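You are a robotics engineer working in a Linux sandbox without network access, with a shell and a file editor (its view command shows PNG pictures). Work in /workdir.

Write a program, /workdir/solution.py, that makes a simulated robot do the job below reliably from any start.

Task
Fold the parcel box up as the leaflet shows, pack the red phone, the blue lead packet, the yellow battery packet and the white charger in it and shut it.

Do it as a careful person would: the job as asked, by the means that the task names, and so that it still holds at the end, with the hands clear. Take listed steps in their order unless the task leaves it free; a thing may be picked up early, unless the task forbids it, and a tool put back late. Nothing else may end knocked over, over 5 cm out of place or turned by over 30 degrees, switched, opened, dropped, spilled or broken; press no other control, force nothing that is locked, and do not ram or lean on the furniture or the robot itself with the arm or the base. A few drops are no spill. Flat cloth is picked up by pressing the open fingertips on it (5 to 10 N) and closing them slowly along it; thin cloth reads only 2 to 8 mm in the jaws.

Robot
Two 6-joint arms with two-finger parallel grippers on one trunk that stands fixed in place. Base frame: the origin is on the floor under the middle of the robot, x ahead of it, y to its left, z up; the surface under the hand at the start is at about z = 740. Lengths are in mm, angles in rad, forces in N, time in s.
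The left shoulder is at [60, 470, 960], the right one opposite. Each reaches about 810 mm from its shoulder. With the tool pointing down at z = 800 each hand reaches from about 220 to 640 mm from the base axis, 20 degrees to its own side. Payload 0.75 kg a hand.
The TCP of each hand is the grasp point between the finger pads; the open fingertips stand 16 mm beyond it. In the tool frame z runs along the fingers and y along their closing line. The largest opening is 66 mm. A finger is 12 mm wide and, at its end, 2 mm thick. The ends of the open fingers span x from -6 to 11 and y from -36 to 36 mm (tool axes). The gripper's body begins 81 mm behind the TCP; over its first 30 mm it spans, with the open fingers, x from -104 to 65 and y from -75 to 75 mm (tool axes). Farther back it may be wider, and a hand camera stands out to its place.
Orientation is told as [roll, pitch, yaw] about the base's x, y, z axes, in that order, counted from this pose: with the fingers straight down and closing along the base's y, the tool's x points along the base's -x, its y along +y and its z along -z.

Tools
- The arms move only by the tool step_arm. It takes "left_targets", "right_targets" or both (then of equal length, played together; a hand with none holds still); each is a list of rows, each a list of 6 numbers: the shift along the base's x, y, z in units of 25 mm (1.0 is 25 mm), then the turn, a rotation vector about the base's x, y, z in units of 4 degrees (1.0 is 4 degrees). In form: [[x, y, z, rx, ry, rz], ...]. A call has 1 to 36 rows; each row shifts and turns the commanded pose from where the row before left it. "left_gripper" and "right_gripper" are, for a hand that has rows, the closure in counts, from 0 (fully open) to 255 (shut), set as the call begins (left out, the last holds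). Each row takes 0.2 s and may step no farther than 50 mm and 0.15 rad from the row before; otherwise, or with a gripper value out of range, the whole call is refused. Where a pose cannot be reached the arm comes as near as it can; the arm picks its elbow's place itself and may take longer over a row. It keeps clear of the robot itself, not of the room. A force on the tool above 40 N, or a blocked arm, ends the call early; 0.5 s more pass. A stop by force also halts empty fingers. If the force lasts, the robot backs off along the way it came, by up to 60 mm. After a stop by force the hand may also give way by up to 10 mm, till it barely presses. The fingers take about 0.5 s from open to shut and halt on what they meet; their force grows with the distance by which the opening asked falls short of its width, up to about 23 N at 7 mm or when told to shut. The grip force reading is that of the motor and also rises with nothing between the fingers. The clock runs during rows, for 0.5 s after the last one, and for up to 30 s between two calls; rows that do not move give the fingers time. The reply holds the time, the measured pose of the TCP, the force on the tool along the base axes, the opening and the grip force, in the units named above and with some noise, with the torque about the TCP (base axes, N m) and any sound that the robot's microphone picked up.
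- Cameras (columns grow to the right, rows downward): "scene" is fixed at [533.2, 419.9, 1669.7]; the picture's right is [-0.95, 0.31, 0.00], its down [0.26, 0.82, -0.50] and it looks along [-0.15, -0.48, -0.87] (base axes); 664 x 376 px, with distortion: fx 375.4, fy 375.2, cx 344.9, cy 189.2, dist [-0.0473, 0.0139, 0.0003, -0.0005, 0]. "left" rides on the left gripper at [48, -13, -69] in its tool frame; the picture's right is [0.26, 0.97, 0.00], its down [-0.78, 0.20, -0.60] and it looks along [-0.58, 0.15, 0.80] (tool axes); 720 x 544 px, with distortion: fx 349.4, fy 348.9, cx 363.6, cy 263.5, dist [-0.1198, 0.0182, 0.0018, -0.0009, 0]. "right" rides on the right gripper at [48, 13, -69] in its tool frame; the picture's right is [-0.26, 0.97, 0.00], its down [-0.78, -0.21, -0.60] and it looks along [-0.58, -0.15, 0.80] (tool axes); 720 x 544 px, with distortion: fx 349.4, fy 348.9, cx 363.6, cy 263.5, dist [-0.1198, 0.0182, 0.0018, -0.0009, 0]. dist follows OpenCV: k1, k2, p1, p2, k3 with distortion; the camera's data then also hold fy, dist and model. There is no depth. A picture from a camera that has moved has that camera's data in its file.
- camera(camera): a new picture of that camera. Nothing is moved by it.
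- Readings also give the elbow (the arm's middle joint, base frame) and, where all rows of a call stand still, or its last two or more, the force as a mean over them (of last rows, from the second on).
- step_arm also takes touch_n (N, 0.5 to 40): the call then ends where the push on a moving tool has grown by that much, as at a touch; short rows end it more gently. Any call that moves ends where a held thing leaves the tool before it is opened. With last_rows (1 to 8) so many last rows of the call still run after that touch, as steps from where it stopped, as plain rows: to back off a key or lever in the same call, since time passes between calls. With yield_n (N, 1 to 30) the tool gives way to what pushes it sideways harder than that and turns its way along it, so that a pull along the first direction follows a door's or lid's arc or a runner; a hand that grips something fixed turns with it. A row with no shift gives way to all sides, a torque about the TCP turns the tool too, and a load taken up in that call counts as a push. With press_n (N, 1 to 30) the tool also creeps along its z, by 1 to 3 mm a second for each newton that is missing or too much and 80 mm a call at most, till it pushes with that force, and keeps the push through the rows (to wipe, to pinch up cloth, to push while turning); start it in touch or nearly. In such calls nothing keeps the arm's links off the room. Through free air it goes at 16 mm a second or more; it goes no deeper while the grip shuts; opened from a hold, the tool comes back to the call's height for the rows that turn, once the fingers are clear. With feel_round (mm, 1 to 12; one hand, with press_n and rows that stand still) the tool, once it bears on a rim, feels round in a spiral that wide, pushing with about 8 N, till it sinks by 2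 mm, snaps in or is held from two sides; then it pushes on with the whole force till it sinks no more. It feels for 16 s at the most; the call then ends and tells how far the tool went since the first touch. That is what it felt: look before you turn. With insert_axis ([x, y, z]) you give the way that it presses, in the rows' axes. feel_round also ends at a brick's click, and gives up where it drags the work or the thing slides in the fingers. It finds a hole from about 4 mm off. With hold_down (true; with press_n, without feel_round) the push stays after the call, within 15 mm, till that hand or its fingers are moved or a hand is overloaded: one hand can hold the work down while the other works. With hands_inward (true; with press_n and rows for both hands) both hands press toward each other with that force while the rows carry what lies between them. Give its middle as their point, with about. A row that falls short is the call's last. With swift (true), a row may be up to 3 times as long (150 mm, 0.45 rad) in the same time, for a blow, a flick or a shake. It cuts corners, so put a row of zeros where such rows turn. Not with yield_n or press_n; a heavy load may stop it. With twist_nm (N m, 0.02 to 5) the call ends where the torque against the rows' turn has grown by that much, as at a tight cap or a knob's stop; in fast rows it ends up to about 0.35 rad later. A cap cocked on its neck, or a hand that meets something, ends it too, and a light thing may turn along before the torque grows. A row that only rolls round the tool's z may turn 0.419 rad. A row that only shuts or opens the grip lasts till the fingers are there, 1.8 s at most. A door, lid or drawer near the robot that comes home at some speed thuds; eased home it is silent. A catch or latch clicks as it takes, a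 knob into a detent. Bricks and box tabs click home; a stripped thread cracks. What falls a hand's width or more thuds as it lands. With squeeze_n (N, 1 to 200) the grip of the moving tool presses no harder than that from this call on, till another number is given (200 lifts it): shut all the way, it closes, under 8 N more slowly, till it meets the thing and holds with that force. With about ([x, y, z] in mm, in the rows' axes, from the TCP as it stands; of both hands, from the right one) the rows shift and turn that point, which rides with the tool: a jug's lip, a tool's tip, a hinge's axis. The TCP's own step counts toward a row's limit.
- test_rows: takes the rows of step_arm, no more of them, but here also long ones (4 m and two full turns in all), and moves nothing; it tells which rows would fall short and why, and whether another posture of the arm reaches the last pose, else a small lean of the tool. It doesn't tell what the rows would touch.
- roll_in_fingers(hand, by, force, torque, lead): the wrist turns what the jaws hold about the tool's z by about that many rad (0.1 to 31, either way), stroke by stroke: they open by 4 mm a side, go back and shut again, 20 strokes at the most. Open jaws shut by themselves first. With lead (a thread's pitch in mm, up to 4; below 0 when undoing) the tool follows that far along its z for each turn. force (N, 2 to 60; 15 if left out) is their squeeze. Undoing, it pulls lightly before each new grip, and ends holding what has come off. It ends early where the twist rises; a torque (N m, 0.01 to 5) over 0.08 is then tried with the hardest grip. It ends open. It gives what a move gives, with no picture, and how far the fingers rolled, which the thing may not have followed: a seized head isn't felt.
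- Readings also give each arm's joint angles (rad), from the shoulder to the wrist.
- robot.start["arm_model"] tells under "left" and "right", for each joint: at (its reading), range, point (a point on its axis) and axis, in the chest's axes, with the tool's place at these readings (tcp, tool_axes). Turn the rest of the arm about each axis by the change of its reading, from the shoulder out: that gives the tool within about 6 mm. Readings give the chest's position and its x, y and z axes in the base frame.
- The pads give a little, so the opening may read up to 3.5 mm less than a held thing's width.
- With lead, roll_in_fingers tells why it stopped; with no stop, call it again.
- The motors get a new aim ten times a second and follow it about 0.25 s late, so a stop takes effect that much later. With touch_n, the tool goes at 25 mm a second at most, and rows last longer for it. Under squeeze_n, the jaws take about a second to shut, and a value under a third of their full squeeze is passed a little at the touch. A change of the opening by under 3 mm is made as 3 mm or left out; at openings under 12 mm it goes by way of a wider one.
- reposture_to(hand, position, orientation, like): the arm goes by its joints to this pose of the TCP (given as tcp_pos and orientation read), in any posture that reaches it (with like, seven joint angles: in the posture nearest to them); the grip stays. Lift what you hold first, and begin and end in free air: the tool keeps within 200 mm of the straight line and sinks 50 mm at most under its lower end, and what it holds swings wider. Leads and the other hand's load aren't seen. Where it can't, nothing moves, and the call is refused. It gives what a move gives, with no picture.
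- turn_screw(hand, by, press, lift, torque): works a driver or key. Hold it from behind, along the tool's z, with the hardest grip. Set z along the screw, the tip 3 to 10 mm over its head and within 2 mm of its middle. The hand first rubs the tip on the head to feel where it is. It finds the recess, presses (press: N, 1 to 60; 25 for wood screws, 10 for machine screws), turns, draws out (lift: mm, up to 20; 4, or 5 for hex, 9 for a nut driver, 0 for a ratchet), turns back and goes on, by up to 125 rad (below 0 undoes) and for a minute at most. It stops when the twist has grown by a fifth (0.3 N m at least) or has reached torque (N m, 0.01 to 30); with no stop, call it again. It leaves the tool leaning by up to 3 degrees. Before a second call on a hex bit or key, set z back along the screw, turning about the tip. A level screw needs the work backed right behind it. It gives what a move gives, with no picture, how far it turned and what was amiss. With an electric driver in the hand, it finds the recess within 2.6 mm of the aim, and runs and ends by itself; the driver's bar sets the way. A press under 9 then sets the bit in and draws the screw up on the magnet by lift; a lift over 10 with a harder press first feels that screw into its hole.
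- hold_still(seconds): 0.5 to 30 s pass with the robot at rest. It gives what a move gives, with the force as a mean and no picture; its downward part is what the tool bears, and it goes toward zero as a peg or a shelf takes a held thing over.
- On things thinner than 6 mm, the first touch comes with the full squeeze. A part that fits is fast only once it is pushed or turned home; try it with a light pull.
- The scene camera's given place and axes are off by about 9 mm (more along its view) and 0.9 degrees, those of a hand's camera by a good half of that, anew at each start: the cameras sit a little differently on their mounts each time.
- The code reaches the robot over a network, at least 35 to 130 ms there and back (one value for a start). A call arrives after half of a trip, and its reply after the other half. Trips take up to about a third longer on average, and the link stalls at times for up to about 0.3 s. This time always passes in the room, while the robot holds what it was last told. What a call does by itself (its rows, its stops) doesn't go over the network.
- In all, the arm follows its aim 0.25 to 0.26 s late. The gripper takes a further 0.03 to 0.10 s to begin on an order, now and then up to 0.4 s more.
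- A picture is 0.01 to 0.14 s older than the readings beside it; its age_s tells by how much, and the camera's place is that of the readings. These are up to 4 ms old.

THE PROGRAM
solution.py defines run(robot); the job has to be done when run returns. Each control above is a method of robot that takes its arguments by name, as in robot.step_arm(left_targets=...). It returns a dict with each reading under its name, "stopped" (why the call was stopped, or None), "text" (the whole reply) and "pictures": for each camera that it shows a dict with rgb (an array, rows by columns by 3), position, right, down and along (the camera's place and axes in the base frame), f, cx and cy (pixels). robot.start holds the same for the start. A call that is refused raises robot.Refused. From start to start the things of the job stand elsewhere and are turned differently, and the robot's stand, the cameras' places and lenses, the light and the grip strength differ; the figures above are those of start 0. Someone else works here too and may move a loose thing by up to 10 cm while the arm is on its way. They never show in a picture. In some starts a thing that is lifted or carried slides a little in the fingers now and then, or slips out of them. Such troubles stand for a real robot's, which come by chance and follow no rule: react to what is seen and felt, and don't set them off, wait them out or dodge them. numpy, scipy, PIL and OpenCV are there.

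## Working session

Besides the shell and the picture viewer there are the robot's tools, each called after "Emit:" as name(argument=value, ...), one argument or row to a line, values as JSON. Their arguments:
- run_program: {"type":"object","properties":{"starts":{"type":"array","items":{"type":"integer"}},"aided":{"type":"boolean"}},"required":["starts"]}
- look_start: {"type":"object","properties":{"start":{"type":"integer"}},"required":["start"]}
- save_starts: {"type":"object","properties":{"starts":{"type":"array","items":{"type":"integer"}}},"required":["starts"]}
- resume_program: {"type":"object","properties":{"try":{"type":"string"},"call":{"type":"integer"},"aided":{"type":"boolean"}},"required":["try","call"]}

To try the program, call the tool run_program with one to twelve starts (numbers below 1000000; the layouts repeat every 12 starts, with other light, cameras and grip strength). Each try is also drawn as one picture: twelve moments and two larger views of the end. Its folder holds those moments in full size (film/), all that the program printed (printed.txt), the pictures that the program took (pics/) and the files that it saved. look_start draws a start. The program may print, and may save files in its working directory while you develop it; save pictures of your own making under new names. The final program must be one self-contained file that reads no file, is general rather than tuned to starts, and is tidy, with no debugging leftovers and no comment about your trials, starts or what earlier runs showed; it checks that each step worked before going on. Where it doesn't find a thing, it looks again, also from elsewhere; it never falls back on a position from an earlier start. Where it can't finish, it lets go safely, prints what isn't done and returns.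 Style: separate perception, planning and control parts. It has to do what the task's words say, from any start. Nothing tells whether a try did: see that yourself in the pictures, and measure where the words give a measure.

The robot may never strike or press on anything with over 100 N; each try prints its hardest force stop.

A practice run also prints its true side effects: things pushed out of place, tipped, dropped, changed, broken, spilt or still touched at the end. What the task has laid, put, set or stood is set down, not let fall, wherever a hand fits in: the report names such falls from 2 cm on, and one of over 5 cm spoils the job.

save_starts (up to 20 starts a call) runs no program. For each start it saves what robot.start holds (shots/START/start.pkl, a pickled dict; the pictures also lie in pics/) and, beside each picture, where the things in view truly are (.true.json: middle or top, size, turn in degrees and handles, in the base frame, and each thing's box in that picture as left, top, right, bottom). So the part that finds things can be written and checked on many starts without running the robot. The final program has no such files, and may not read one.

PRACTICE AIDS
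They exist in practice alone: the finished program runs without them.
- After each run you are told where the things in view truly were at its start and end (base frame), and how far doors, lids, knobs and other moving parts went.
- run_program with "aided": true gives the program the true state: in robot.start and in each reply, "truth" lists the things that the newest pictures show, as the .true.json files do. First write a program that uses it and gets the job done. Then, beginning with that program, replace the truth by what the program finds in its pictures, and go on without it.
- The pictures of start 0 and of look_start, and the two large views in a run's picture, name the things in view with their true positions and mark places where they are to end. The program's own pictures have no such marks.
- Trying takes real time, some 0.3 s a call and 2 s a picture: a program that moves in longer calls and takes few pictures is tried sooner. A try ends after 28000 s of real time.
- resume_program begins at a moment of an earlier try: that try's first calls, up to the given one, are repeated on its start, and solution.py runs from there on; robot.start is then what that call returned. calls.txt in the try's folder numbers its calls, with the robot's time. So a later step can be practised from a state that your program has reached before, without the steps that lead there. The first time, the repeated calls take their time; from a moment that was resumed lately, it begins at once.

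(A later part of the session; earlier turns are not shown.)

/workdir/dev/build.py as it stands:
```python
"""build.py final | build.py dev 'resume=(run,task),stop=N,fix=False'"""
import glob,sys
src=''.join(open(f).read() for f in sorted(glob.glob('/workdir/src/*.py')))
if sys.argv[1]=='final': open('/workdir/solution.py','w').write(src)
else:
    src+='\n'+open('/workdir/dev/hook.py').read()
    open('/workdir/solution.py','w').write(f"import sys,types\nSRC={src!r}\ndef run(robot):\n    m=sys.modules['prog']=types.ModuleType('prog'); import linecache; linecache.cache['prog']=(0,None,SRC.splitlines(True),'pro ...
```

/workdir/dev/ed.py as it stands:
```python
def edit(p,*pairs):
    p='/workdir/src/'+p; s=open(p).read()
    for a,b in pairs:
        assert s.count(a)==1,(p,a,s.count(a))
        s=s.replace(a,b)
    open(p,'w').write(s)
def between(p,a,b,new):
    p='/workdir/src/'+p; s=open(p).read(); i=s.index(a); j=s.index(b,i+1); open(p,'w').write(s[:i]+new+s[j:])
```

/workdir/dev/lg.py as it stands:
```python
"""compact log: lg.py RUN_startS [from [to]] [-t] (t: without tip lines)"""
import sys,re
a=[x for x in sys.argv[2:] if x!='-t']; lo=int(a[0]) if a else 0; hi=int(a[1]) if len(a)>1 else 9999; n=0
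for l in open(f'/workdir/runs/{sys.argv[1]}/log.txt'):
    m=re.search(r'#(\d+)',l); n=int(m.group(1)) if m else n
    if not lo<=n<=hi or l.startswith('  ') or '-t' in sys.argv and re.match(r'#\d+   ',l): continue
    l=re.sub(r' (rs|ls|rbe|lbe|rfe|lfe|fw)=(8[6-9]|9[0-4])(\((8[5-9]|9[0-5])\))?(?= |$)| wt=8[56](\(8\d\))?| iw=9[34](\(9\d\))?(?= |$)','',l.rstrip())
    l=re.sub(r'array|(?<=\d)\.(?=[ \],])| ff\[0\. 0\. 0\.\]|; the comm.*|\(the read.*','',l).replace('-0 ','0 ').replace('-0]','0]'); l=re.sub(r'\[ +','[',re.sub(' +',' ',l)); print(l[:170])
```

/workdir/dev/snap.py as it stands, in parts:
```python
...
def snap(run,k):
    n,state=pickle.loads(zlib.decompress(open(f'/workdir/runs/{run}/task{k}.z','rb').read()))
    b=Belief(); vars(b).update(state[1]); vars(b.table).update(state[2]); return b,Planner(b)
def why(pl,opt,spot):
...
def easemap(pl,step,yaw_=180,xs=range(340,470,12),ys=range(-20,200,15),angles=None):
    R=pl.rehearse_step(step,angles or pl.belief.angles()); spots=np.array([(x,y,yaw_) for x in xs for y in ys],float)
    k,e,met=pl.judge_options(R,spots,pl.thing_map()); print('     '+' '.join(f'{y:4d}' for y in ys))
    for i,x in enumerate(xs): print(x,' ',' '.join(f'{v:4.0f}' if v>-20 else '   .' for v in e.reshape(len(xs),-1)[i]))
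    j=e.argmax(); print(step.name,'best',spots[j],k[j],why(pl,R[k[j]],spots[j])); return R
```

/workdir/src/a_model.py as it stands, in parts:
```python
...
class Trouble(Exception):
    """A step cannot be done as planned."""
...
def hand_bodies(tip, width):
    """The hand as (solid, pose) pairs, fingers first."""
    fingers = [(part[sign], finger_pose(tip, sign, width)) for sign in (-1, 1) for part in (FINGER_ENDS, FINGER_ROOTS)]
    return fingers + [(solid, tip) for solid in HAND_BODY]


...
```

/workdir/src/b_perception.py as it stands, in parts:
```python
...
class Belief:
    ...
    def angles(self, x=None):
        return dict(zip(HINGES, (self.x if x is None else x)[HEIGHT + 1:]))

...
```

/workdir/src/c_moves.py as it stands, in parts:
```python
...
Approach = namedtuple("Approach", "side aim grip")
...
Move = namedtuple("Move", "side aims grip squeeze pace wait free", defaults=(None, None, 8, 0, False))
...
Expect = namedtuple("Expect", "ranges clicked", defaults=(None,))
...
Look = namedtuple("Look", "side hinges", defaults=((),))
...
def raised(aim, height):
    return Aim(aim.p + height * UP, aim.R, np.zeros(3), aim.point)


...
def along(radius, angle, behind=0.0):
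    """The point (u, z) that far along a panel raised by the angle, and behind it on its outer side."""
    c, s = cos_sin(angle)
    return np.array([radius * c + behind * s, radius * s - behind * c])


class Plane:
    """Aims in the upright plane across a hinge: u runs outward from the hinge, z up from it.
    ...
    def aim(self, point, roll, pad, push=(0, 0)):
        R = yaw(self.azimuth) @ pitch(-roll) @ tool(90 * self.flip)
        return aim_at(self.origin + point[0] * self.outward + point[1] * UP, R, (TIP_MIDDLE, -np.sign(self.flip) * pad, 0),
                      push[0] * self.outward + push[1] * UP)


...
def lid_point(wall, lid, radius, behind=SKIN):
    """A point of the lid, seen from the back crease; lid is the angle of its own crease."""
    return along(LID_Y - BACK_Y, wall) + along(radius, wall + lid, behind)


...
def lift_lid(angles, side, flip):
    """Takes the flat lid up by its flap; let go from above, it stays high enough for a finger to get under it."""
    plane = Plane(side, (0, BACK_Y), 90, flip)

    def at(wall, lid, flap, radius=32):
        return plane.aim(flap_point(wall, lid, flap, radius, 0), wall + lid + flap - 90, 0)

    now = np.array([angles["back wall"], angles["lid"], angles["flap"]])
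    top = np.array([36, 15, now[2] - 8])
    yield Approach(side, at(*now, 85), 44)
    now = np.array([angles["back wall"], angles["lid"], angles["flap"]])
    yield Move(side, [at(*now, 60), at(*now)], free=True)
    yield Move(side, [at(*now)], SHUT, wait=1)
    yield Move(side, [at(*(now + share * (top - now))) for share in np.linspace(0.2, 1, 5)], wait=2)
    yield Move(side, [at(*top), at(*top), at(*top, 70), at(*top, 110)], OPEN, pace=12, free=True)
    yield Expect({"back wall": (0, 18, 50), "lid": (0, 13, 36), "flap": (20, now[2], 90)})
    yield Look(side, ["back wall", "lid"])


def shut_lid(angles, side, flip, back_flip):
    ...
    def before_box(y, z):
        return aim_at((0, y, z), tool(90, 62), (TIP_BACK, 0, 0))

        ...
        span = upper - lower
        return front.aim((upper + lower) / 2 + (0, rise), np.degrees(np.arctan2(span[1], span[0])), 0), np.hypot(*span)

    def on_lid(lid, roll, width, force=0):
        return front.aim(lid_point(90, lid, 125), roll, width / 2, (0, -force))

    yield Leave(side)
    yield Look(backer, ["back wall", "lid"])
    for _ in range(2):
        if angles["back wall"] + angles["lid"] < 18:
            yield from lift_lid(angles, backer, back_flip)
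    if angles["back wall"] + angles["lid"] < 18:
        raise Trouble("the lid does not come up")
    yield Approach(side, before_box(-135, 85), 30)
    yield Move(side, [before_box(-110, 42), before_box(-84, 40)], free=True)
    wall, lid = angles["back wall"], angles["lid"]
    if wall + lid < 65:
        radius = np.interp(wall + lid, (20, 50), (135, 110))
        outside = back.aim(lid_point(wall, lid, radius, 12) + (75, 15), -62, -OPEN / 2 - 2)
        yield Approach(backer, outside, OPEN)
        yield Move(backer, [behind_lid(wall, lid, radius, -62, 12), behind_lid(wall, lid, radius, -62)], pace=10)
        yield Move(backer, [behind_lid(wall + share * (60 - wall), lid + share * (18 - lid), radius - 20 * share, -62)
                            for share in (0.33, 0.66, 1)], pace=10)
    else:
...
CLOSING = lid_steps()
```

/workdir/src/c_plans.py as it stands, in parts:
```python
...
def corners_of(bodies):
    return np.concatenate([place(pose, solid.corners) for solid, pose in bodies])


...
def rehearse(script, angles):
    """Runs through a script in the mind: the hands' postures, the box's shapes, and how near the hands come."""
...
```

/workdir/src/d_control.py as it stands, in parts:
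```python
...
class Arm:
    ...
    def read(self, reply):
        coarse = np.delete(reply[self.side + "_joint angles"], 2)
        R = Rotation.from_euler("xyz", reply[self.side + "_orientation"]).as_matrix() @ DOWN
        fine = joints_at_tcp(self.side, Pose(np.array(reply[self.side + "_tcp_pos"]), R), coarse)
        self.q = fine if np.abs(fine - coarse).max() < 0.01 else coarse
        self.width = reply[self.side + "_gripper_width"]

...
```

```bash
cd /workdir && python dev/lg.py 056_start7 393 480
```

```text
== 13 fold in the left wing #393 t0
#394 l [-8 123 82] e[-1 0 0] F[-8 8 -5] w66 g0
#395 look l ok d[2 7 2] lid=4 flap=16 rw=101
#398 look l ok d[2 7 2] lid=4 flap=16 rw=101
#399 l [9 170 16] e[1 0 -1] F[5 -7 4] w66 g0
#400 l [6 172 9] e[-2 1 2] F[7 -9 5] w66 g0
#401 l [6 172 8] e[-2 1 1] F[-13 16 19] ff[0 0 -19] w66 g1
#401 hold [('left', 'lid', 8, 164, 90, 33, 0)] [417 81 179]
#403 look r ok d[1 8 1] flap=16 rw=101
#404 r [-120 248 10] e[0 0 1] F[-3 -3 4] w66 g0
#405 r [-120 248 2] e[0 0 0] F[5 5 23] ff[0 0 -20] w66 g1
#406 r [-119 248 2] e[-3 0 1] F[-17 -6 6] ff[4 0 -22] w50 g11
#407 r [-112 251 17] e[-2 3 0] F[-18 -6 8] ff[4 0 -22] w42 g10
#408 r [-117 252 9] e[-2 3 0] F[7 7 7] ff[0 0 -4] w41 g5
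#409 r [-119 247 47] e[1 -1 0] F[1 1 -4] w66 g0
#410 look r ok d[1 8 0] flap=16 rw=101 lw=15
#412 look r ok d[1 7 0] flap=16 rw=101 lw=15
#413 r [-121 258 13] e[0 0 0] F[-3 -3 3] w66 g0
#414 r [-33 258 13] e[-2 0 3] F[-2 -1 5] w66 g0
#415 r [-30 259 9] e[1 1 -1] F[-3 0 4] ff[1 0 -3] w66 g1
#416 r [-30 259 9] e[1 1 -1] F[-4 -1 6] ff[1 0 -3] w66 g0
#417 r [-30 259 9] e[1 1 -1] F[-4 0 6] ff[1 0 -3] w66 g1
#418 r [-30 259 9] e[1 1 -1] F[-3 -1 6] ff[1 0 -3] w66 g0
#419 r [-32 258 12] e[-1 0 2] F[-2 -3 -1] w66 g0
#420 r [-81 259 95] e[0 1 0] F[9 8 0] w66 g0
#421 look r ok d[3 8 0] flap=16 rw=101 lw=101
== 14 crease the tuck flap #421 t88
#421 hold [('left', 'lid', 8, 164, 90, 33, 0)] [417 81 176]
#423 look r ok d[4 9 0] flap=16 rw=101 lw=101
#424 r [-2 344 10] e[1 1 -1] F[6 3 4] w24 g0
#425 r [-3 268 41] e[0 -1 -1] F[5 5 3] ff[0 -2 0] w25 g1
#426 r [-3 320 116] e[1 0 0] F[-1 -1 -4] w24 g0
#427 look r ok d[3 8 0] flap=62 rw=101 lw=101
== 15 shut the lid #427 t120
#428 l [2 123 83] e[-1 1 1] F[-8 9 -4] w66 g0
#432 look l ok d[3 8 0] lid=4(-0) flap=62 rw=101 lw=101
#433 l [60 111 9] e[0 -1 -1] F[1 -2 2] w66 g0
#434 l [61 110 2] e[1 -2 0] F[8 -10 18] ff[0 0 -14] w65 g0
#434 hold [('left', 'back wall', 60, 115, 270, 0, 0)] [417 81 176]
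#436 l [59 111 94] e[-1 -1 1] F[0 1 -5] w66 g0
#437 look l ok d[3 8 1] lid=5(-0) flap=62 rw=101 lw=101
#437 drag [('left', 'back wall', 60, 115, 270, 0, 0)] [417 81 176] [392 65 176] got [395 63 176]
#440 look r BAD d[3 8 1] lid=5(-0) flap=62 rw=101 lw=101
#442 look r ok d[3 8 1] lid=5(0) flap=62 rw=101 lw=101
#444 r [-3 305 29] e[0 0 0] F[5 4 3] w44 g0
#445 r [-4 303 29] e[-1 -2 0] F[2 2 4] w2 g29
#446 r [-3 214 184] e[0 0 0] F[6 8 -3] w2 g29
#447 r [-2 193 258] e[1 1 -1] F[8 12 -6] w66 g0
#448 look r ok d[4 11 1] bw=6 lid=7 flap=54 rw=101 lw=101
#450 look r ok d[4 10 1] bw=6 lid=7 flap=54 rw=101 lw=101
#451 r [-1 300 70] e[2 1 0] F[2 2 3] w44 g0
#452 r [-2 298 70] e[1 0 -1] F[0 0 3] w2 g29
#453 r [-2 218 185] e[1 0 0] F[5 7 -2] w2 g29
#454 r [-3 209 261] e[0 1 -1] F[7 9 -5] w66 g0
#455 look r ok d[4 9 1] bw=6 lid=7 flap=51 rw=101 lw=101 t5
#455 TROUBLE the lid does not come up
#457 look l ok d[4 6 1] lid=7(11) flap=51 rw=101 lw=101
#460 look r ok d[4 7 1] bw=6 lid=7(10) flap=51 rw=101 lw=101
#461 r [-3 300 69] e[0 0 0] F[5 3 2] w44 g0
#462 r [-4 299 69] e[-1 -1 -1] F[6 3 3] w2 g29
#463 r [-2 221 185] e[1 0 0] F[6 7 -3] w2 g29
#464 r [-3 217 263] e[0 0 0] F[1 2 -5] w66 g0
#465 look r ok d[4 8 1] bw=6(3) lid=7(10) flap=50 rw=101 lw=101 t4
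#467 look r ok d[5 8 1] bw=6 lid=7 flap=50 rw=101 lw=101
#468 r [-3 301 69] e[1 1 0] F[6 2 2] w44 g0
#469 r [-3 300 68] e[0 -1 -1] F[6 4 1] w2 g29
#470 r [-2 221 184] e[1 0 -1] F[5 6 -2] w2 g28
#471 r [-3 216 264] e[0 -1 1] F[1 2 -5] w66 g0
#472 look r ok d[4 9 1] bw=6(3) lid=7(10) flap=50 rw=101 lw=101 t4
#472 TROUBLE the lid does not come up
#474 look l ok d[5 8 1] lid=7(11) flap=50 rw=101 lw=101
#477 look r ok d[5 8 1] bw=6 lid=7(10) flap=50 rw=101 lw=101
#478 r [-2 301 69] e[1 1 -2] F[4 3 3] w44 g0
#479 r [-3 300 69] e[1 0 -1] F[5 3 2] w2 g29
#480 r [-2 221 184] e[1 0 -1] F[5 7 -2] w2 g29
```

```bash
cd /workdir && python - <<'EOF'
exec(open('/workdir/dev/ed.py').read())
edit('c_moves.py',
('''    yield Expect({"back wall": (0, 18, 50), "lid": (0, 13, 36), "flap": (20, now[2], 90)})
    yield Look(side, ["back wall", "lid"])
''','''    yield Expect({"back wall": (-1, 6, 30), "lid": (-1, 7, 24), "flap": (20, top[2], 90)})
    yield Look(side, ["back wall", "lid"])


def scoop_lid(angles, side, flip):
    """Gets a finger's pad under the lid's end and swings it upright, after which it stays half raised."""
    plane = Plane(side, (0, BACK_Y), 90, flip)

    def under(wall, lid, gap=0, back=0):
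        slope = np.interp(wall + lid, (15, 90), (32, 55))
        tip = lid_point(wall, lid, FLAP_Y - LID_Y) + along(-18, max(slope, wall + lid), gap) + along(back, slope)
        return plane.aim(tip, slope - 90, OPEN / 2)

    yield Approach(side, under(angles["back wall"], angles["lid"], 10, 70), OPEN)
    now = np.array([angles["back wall"], angles["lid"]])
    yield Move(side, [under(*now, 10)], pace=12, free=True)
    yield Move(side, [under(*(now + share * ((85, 18) - now))) for share in np.linspace(0, 1, 10)], pace=10, wait=3)
    yield Move(side, [under(70, 14), under(55, 12), under(42, 10, 12), under(42, 10, 12, 75)], pace=14, free=True)
    yield Expect({"back wall": (-1, 36, 70), "lid": (-1, 9, 36), "flap": (20, angles["flap"], 90)})
    yield Look(side, ["back wall", "lid"])
'''),
('''    for _ in range(2):
        if angles["back wall"] + angles["lid"] < 18:
            yield from lift_lid(angles, backer, back_flip)
    if angles["back wall"] + angles["lid"] < 18:
        raise Trouble("the lid does not come up")
    yield Approach(side, before_box(-135, 85), 30)
    yield Move(side, [before_box(-110, 42), before_box(-84, 40)], free=True)
''','''    if angles["back wall"] + angles["lid"] < 10:
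        yield from lift_lid(angles, backer, back_flip)
    yield Approach(side, before_box(-135, 85), 30)
    yield Move(side, [before_box(-110, 42), before_box(-84, 40)])
    if 8 < angles["back wall"] + angles["lid"] < 32:
        yield from scoop_lid(angles, backer, back_flip)
    if angles["back wall"] + angles["lid"] < 30:
        raise Trouble("the lid does not come up")
'''))
EOF
cat > w/t1.py <<'EOF'
exec(open('/workdir/dev/snap.py').read())
b,pl=snap('056_start7',15)
A=b.angles()
for sc in CLOSING[3].options:
    r=rehearse(sc,A); print(sc.__defaults__,round(r.gap,1),why(pl,r,(400,80,180)), min(corners_of(hand_bodies(p.aim,p.width))[:,2].min() for p in r.postures))
easemap(pl,CLOSING[3],178,angles=A,xs=range(364,460,12),ys=range(20,170,15))
EOF
python w/t1.py; python dev/build.py dev 'fix=False,most=1,calls=200,resume=("056_start7",15)'
```

```text
(('left', 1, 1),) 41.0 [(7.1, 'r9 stretch'), (20.4, 'r9 q4'), (30.1, 'r8 stretch'), (45.0, 'gap')] 17.790173124453645
(('left', 1, -1),) 41.0 [(-8.7, 'r25 q5'), (-8.7, 'r18 q5'), (-3.8, 'r32 q5'), (-3.2, 'r0 q5')] 17.790173124453645
(('left', -1, 1),) 41.0 [(0.7, 'l40 q5'), (7.1, 'l41 q5'), (7.1, 'r9 stretch'), (20.4, 'r9 q4')] 17.790173124453645
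(('left', -1, -1),) 41.0 [(-8.7, 'r25 q5'), (-8.7, 'r18 q5'), (-3.8, 'r32 q5'), (-3.2, 'r0 q5')] 17.790173124453645
       20   35   50   65   80   95  110  125  140  155
364     22   22   22   22   22   19    7   -4    .    .
376     22   22   22   22   22   12    1    .    .    .
388     22   22   22   22   17    6   -6    .    .    .
400     22   22   22   21   10   -1    .    .    .    .
412     15   22   22   13    3    .    .    .    .    .
424      8   16   16    6   -5    .    .    .    .    .
436      0   11    9   -2    .    .    .    .    .    .
448      .    3    1    .    .    .    .    .    .    .
shut the lid best [364.  20. 178.] 0 [(38.9, 'l35 stretch'), (45.0, 'gap'), (46.3, 'l33 q5'), (48.6, 'l36 stretch')]
```

```bash
cd /workdir; ls; ls runs | tail -5; head -c 600 solution.py; wc -l src/*.py
```

```text
dev
pics
runs
shots
solution.py
src
start0
w
054_start7
054_start8
054_start9
055_start7
056_start7
import sys,types
SRC='"""Folds a flat parcel box with two arms, packs four things in it and shuts it.\n\nParts: models (arms, hands, box, things), perception, planning, control, and the job itself.\nLengths are in mm, forces in N, joint angles in rad, hinge and tool angles in degrees.\n\nBox frame: origin on the table under the middle of the base, x across, y toward the lid, z up.\nTip frame: the tool frame moved forward to the fingertips.\n"""\nimport contextlib\nimport functools\nimport itertools\nimport re\nfrom collections import namedtuple\n\nimport cv2\nimport numpy as np\nfrom scipy imp   314 src/a_model.py
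   702 src/b_perception.py
   546 src/c_moves.py
   425 src/c_plans.py
   421 src/d_control.py
   185 src/e_job.py
  2593 total
```

Emit:
resume_program(
  try="056_start7",
  call=427,
  aided=true,
)

```text
start 7: the program ran to its end; ended at 1099 s after 60 calls; force stops 0; side effects: none; picture: runs/057_start7/film.png
truly, at the start (base frame, mm): parcel box middle [374.0, -13.0, 741.0], turned -173.0 degrees; red phone middle [289.0, 369.0, 748.0], turned -99.0 degrees; parcel box inside top [375.0, -14.0, 743.0], turned -173.0 degrees; blue lead packet middle [414.0, 263.0, 750.0], turned 144.0 degrees; yellow battery packet middle [570.0, 366.0, 748.0], turned 21.0 degrees; white charger middle [302.0, 276.0, 752.0], turned 53.0 degrees; parcel box right side middle [246.0, -28.0, 741.0], turned to 0.0 degrees (shut 90.0, open 0.0); parcel box right front ear middle [233.0, 79.0, 741.0], turned to -0.0 degrees (shut 90.0, open 0.0); parcel box front wall middle [361.0, 96.0, 741.0], turned to -0.0 degrees (shut 90.0, open 0.0); parcel box wall top middle [358.0, 127.0, 741.0], turned to -0.0 degrees (shut 90.0, open 0.0); parcel box right back ear middle [259.0, -135.0, 741.0], turned to 0.0 degrees (shut 90.0, open 0.0); parcel box inner wall middle [354.0, 157.0, 741.0], turned to -0.0 degrees (shut 90.0, open 0.0); parcel box back wall middle [387.0, -121.0, 741.0], turned to -0.0 degrees (shut 90.0, open 0.0); parcel box left side middle [503.0, 3.0, 741.0], turned to 0.0 degrees (shut 90.0, open 0.0); parcel box left front ear middle [490.0, 110.0, 741.0], turned to -0.0 degrees (shut 90.0, open 0.0); parcel box right lid wing middle [283.0, -242.0, 741.0], turned to 0.0 degrees (shut 90.0, open 0.0)
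truly, at the end (base frame, mm): parcel box middle [390.0, 48.0, 741.0], turned 175.0 degrees; parcel box inside top [390.0, 47.0, 743.0], turned 175.0 degrees; parcel box wall top middle [396.0, 127.0, 797.0], turned to 85.1 degrees (shut 90.0, open 0.0)
truly, parts that move: parcel box right side turns from 90 (shut) to 0 (open) degrees: 0 at the start, 0 to 89.7 on the way, 89.7 at the end; parcel box right front ear turns from 90 (shut) to 0 (open) degrees: -0 at the start, -0 to 89.6 on the way, 89.6 at the end; parcel box front wall turns from 90 (shut) to 0 (open) degrees: -0 at the start, -0 to 89.5 on the way, 89.5 at the end; parcel box wall top turns from 90 (shut) to 0 (open) degrees: -0 at the start, -0 to 85.4 on the way, 85.1 at the end; parcel box right back ear turns from 90 (shut) to 0 (open) degrees: 0 at the start, 0 to 91.1 on the way, 89.7 at the end; parcel box inner wall turns from 90 (shut) to 0 (open) degrees: -0 at the start, -0 to 94.1 on the way, 94.1 at the end; parcel box back wall turns from 90 (shut) to 0 (open) degrees: -0 at the start, -0.1 to 90.5 on the way, 87.9 at the end; parcel box left side turns from 90 (shut) to 0 (open) degrees: 0 at the start, 0 to 89.7 on the way, 89.7 at the end
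DONE
```

```bash
cd /workdir; python dev/lg.py 057_start7 427; cat runs/057_start7/printed.txt | tail -20
```

```text
== 15 shut the lid #427 t0
#428 l [2 123 83] e[0 1 1] F[-8 8 -5] w66 g0
#432 look l ok d[3 8 0] lid=4(-0) flap=62 rw=101 lw=101
#433 l [61 110 9] e[1 -2 -1] F[2 -4 3] w66 g0
#434 l [60 111 3] e[0 -1 0] F[5 -8 18] ff[0 0 -14] w66 g0
#434 hold [('left', 'back wall', 60, 115, 270, 0, 0)] [417 81 176]
#436 l [59 112 93] e[-1 0 1] F[0 2 -4] w66 g0
#437 look l ok d[3 8 1] lid=6(-0) flap=62 rw=101 lw=101
#437 drag [('left', 'back wall', 60, 115, 270, 0, 0)] [417 81 176] [392 65 176] got [395 64 176]
#440 look r BAD d[3 8 1] lid=6(-0) flap=62 rw=101 lw=101
#442 look r ok d[3 8 1] lid=6(0) flap=62 rw=101 lw=101
#444 r [-3 305 29] e[1 0 0] F[5 4 3] w44 g0
#445 r [-5 303 29] e[-1 -2 0] F[2 1 2] w2 g29
#446 r [-3 214 183] e[1 0 -1] F[6 8 -3] w2 g29
#447 r [-2 193 258] e[1 1 -1] F[8 12 -5] w66 g0
#448 look r ok d[4 11 1] bw=6 lid=7 flap=54 rw=101 lw=101
#450 look l ok d[4 9 1] flap=54 rw=101 lw=101
#451 l [-1 -85 39] e[-1 -1 1] F[6 -3 4] w30 g0
#453 look r ok d[4 9 1] lid=7 flap=54 rw=101 lw=101
#454 r [-3 260 49] e[0 0 0] F[5 2 4] w66 g0
#456 r [-4 31 208] e[-1 1 0] F[5 9 -2] w66 g1
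#457 r [-2 247 212] e[1 -1 -1] F[-7 -4 -3] w66 g0
#458 look r ok d[4 8 1] lid=9 flap=54 lw=101
#460 look r ok d[4 8 1] bw=29 lid=9 flap=54 rw=101 lw=101
#461 r [-4 242 70] e[-1 0 1] F[3 1 -5] w66 g0
#462 r [-3 149 115] e[0 1 0] F[5 5 4] w66 g0
#463 r [-5 64 59] e[-2 1 1] F[5 8 4] w66 g0
#464 l [0 -165 109] e[0 1 1] F[-6 3 -5] w30 g0
#465 look l ok d[4 8 1] bw=90 lid=58 flap=54(54?) rw=101 lw=101
#467 look l ok d[3 7 1] bw=90 lid=58 flap=54(54?) rw=101 lw=101
#469 look l ok d[3 7 1] bw=90 lid=58 flap=54(60) rw=101(103) lw=101
#471 look l ok bw=90 lid=58 flap=54(57) rw=101 lw=101
#472 l [-4 -53 130] e[-1 -1 1] F[-1 1 3] w66 g0
#473 l [-4 -51 120] e[0 0 2] F[-8 8 -1] w60 g0
#474 l [-4 -48 116] e[-1 0 1] F[-8 5 -1] w55 g0
#475 l [-4 -47 109] e[-1 -2 1] F[-7 5 -1] w50 g0
#476 l [-5 -44 105] e[-2 -2 2] F[-6 3 -2] w42 g0
#477 l [-5 -49 91] e[-2 -2 1] F[-2 -1 4] w42 g0
#478 l [-5 -52 84] e[-2 -2 1] F[-1 -1 4] w40 g0
#479 l [-6 -52 76] e[-3 0 3] F[7 -4 3] w40 g1
#480 l [-3 -60 80] e[0 2 3] F[6 -3 2] w40 g1
#481 l [-3 -72 75] e[0 3 3] F[-7 8 -2] w66 g0
#482 l [-2 -78 51] e[1 -2 -4] F[-2 1 8] ff[0 0 -8] w66 g0
#483 r [-4 164 148] e[-1 0 0] F[-6 -6 -3] w66 g0
#484 l [-3 -77 166] e[0 0 1] F[0 0 -5] w66 g0
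#486 look l ok d[6 7 1] bw=88 lid=94(91) flap=85 rw=100(103) lw=100
== end #486 t225
DONE
```

View /workdir/runs/057_start7/film.png

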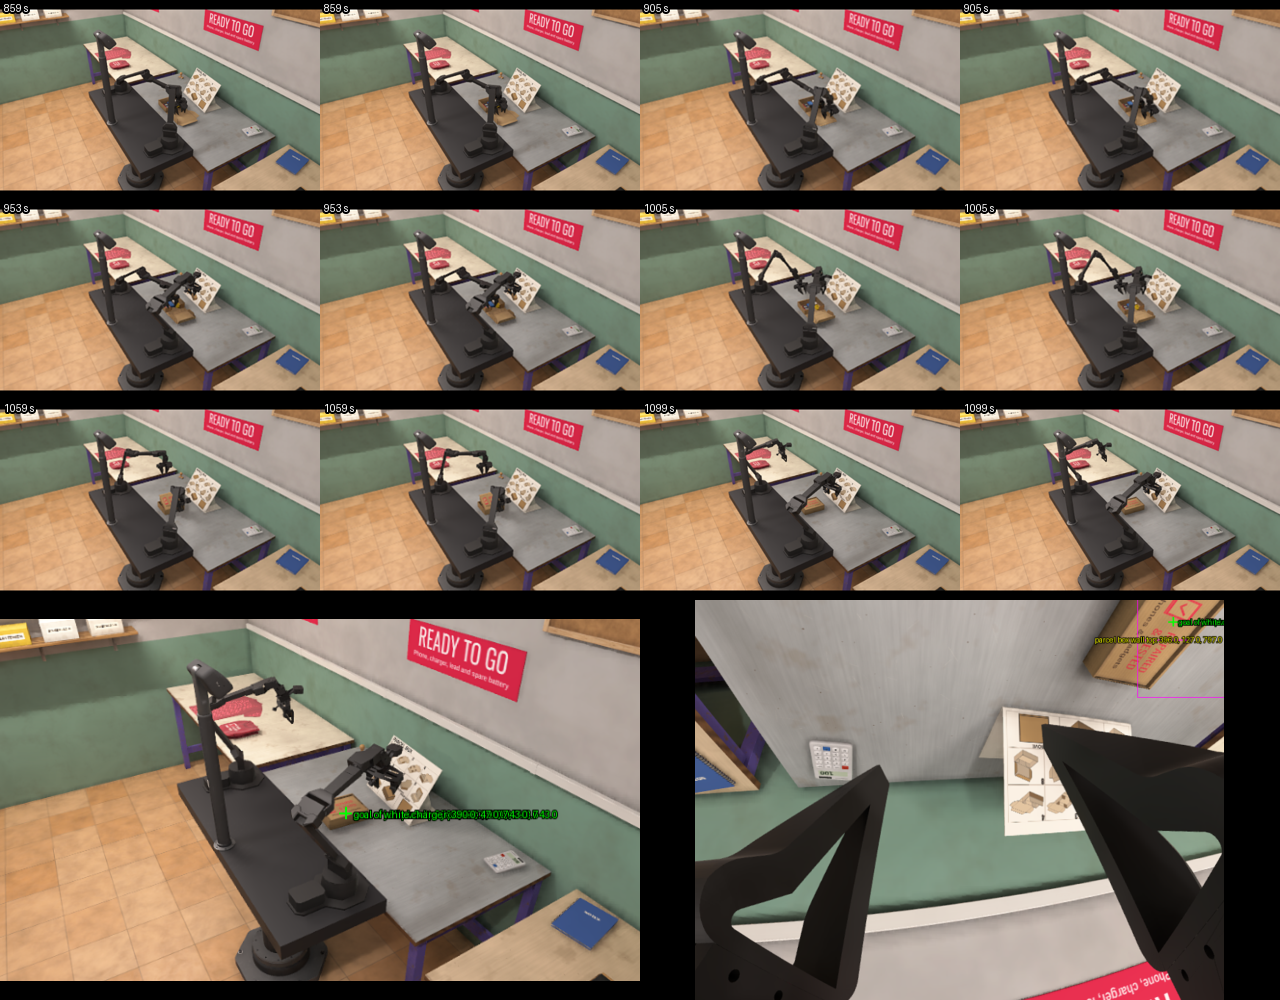

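```bash
cd /workdir; ls runs/057_start7/pics | tail -6; cat dev/hook.py; cat dev/build.py; cat dev/lg.py
```

```text
526_left.json
526_left.png
528_left.json
528_left.png
543_left.json
543_left.png
import pickle, time, zlib, traceback, os
np.set_printoptions(precision=0, suppress=True, linewidth=250)
def short(k): return ''.join(w[0] for w in k.split()) if ' ' in k else k
class Proxy:
    def __init__(s, robot, n=0): s.r=robot; s.start=robot.start; s.Refused=robot.Refused; s.n=n; s.truth={}; s.last=robot.start; s.note(robot.start)
    def note(s, r):
        if r.get('truth'): s.truth={t['name'].replace('parcel box ','').replace('lid wing','wing').replace('lid flap','flap'):t for t in r['truth']}
    def __getattr__(s, name):
        def call(**k):
            r=getattr(s.r,name)(**k); s.n+=1; s.last=r; s.note(r)
            extra=[l for l in r['text'].split('\n') if l.startswith('heard')]
            if r['stopped'] or extra: LOG(f"#{s.n} ! {(r['stopped'] or '')[:90]} {extra}")
            return r
        return call
def LOG(*a):
    with open('log.txt','a') as f: print(*a,file=f)
def dev_run(robot, resume=None, stop=None, fix=False, most=4, calls=600):
    P=Proxy(robot); job=Job(P); first=0; looks=[]; T0=time.time()
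    if resume:
        first=resume[1]; P.n,state=pickle.loads(zlib.decompress(open(f'/workdir/runs/{resume[0]}/task{first}.z','rb').read()))
        for obj,d in zip((job.rig,job.belief,job.belief.table,job.hands),state): vars(obj).update(d)
    b,h,rig=job.belief,job.hands,job.rig; n0=P.n
    for k,g in b.unsure.items():
        if len(g)==2: b.unsure[k]=Guess(*g,b.angle(k),0.)
    def state(): return [{k:v for k,v in vars(o).items() if k not in('robot','rig','belief','planner','table') and not callable(v)} for o in (rig,b,b.table,h)]
    def errs():
        T=P.truth; o=''
        if 'parcel box' in T: t=T['parcel box']; o=f"d{np.r_[b.spot[:2]-t['centre'][:2],wrap(b.spot[2]-t['yaw'])]} "
        return o+' '.join(f"{short(k)}={T[k]['now']:.0f}"+(f"({b.angle(k):.0f}{'?'*(k in b.unsure)})" if abs(b.angle(k)-T[k]['now'])>2.5 or k in b.unsure else '') for k in HINGES if k in T and (abs(T[k]['now'])>2 or abs(b.angle(k))>2))
    view0=rig.view
    def view(side,reply=None):
        v=view0(side,reply)
        looks.append(dict(n=P.n,side=side,joints=v.joints,widths=v.widths,gains=rig.gains[side],truth=P.truth,load=h.loads[side],belief=pickle.dumps({k:v for k,v in vars(b).items() if k!='table' and not callable(v)})))
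        return v
    rig.view=view; obs0=h.observe
    def observe(side,search=False):
        t=time.process_time(); v,ok=obs0(side,search); LOG(f"#{P.n} look {side[0]} {'ok' if ok else 'BAD'} {errs()}"+(f' t{time.process_time()-t:.0f}' if time.process_time()-t>4 else ''))
        if fix:
            for k in HINGES:
                if k in P.truth and k not in b.unsure and abs(P.truth[k]['now']-b.angle(k))>6 and b.doubt(k)>0: b.expect(k,P.truth[k]['now'],3); LOG('   FIXED',k)
            h.angles.update(b.angles())
        return v,ok
    h.observe=observe; fol0=h.follow
    def follow(side,aims,*a,**k):
        fol0(side,aims,*a,**k); f=b.frame; arm=rig.arms[side]; tip=h.tip(side)
        LOG(f"#{P.n}   {side[0]} {(tip.p-f.p)@f.R} e{(tip.p-aims[-1].p)@f.R} F{np.array(P.last[side+'_ft_force'])@f.R} ff{aims[-1].force@f.R} w{arm.width:.0f} g{P.last[side+'_grasp_force']:.0f}")
    h.follow=follow
    def traced(obj,name,say):
        f0=getattr(obj,name)
        def f(*a):
            r=f0(*a); LOG(f'#{P.n} {name}',say(r,*a)); return r
        setattr(obj,name,f)
    def thing(r,name,views):
        t=P.truth.get(name); s=b.things.get(name)
        return name,r,s,b.packed.get(name),t and (t['centre'],t['yaw'],t['tilt'])
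    traced(b,'find_on_table',thing); traced(b,'find_in_box',thing)
    traced(h,'drag',lambda r,holds,way:f"{[tuple(x[:7]) for x in holds]} {way[0]} {way[-1]} got {b.spot}"); traced(h,'hold',lambda r,*holds:f'{[tuple(x[:7]) for x in holds]} {b.spot}')
    rec0=job.recover
    troubles=[]
    def recover(t,*a):
        LOG(f'#{P.n} TROUBLE',t); troubles.append(t)
        if len(troubles)>most or P.n-n0>calls: raise RuntimeError('too much trouble')
        rec0(t,*a)
    job.recover=recover; marks=[]
    try:
        for k,(name,f) in list(enumerate(job.tasks()))[first:stop]:
            open(f'task{k}.z','wb').write(zlib.compress(pickle.dumps((P.n,state())))); LOG(f'== {k} {name} #{P.n} t{time.time()-T0:.0f}'); marks.append(k)
            f()
        print('DONE')
    except Exception as e:
        print('FAILED in',marks[-1],repr(e)); LOG('FAILED',traceback.format_exc())
    try:
        open(f'task{marks[-1]+1}.z','wb').write(zlib.compress(pickle.dumps((P.n,state())))); LOG(f'== end #{P.n} t{time.time()-T0:.0f}')
        job.let_go()
        for side in SIDES: h.park(side)
    except Exception as e: print('let go',repr(e))
    pickle.dump(looks,open('looks.pkl','wb'))
"""build.py final | build.py dev 'resume=(run,task),stop=N,fix=False'"""
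import glob,sys
src=''.join(open(f).read() for f in sorted(glob.glob('/workdir/src/*.py')))
if sys.argv[1]=='final': open('/workdir/solution.py','w').write(src)
else:
    src+='\n'+open('/workdir/dev/hook.py').read()
    open('/workdir/solution.py','w').write(f"import sys,types\nSRC={src!r}\ndef run(robot):\n    m=sys.modules['prog']=types.ModuleType('prog'); import linecache; linecache.cache['prog']=(0,None,SRC.splitlines(True),'prog'); exec(compile(SRC,'prog','exec'),m.__dict__); m.dev_run(robot,{' '.join(sys.argv[2:])})\n")
"""compact log: lg.py RUN_startS [from [to]] [-t] (t: without tip lines)"""
import sys,re
a=[x for x in sys.argv[2:] if x!='-t']; lo=int(a[0]) if a else 0; hi=int(a[1]) if len(a)>1 else 9999; n=0
for l in open(f'/workdir/runs/{sys.argv[1]}/log.txt'):
    m=re.search(r'#(\d+)',l); n=int(m.group(1)) if m else n
    if not lo<=n<=hi or l.startswith('  ') or '-t' in sys.argv and re.match(r'#\d+   ',l): continue
    l=re.sub(r' (rs|ls|rbe|lbe|rfe|lfe|fw)=(8[6-9]|9[0-4])(\((8[5-9]|9[0-5])\))?(?= |$)| wt=8[56](\(8\d\))?| iw=9[34](\(9\d\))?(?= |$)','',l.rstrip())
    l=re.sub(r'array|(?<=\d)\.(?=[ \],])| ff\[0\. 0\. 0\.\]|; the comm.*|\(the read.*','',l).replace('-0 ','0 ').replace('-0]','0]'); l=re.sub(r'\[ +','[',re.sub(' +',' ',l)); print(l[:170])
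```

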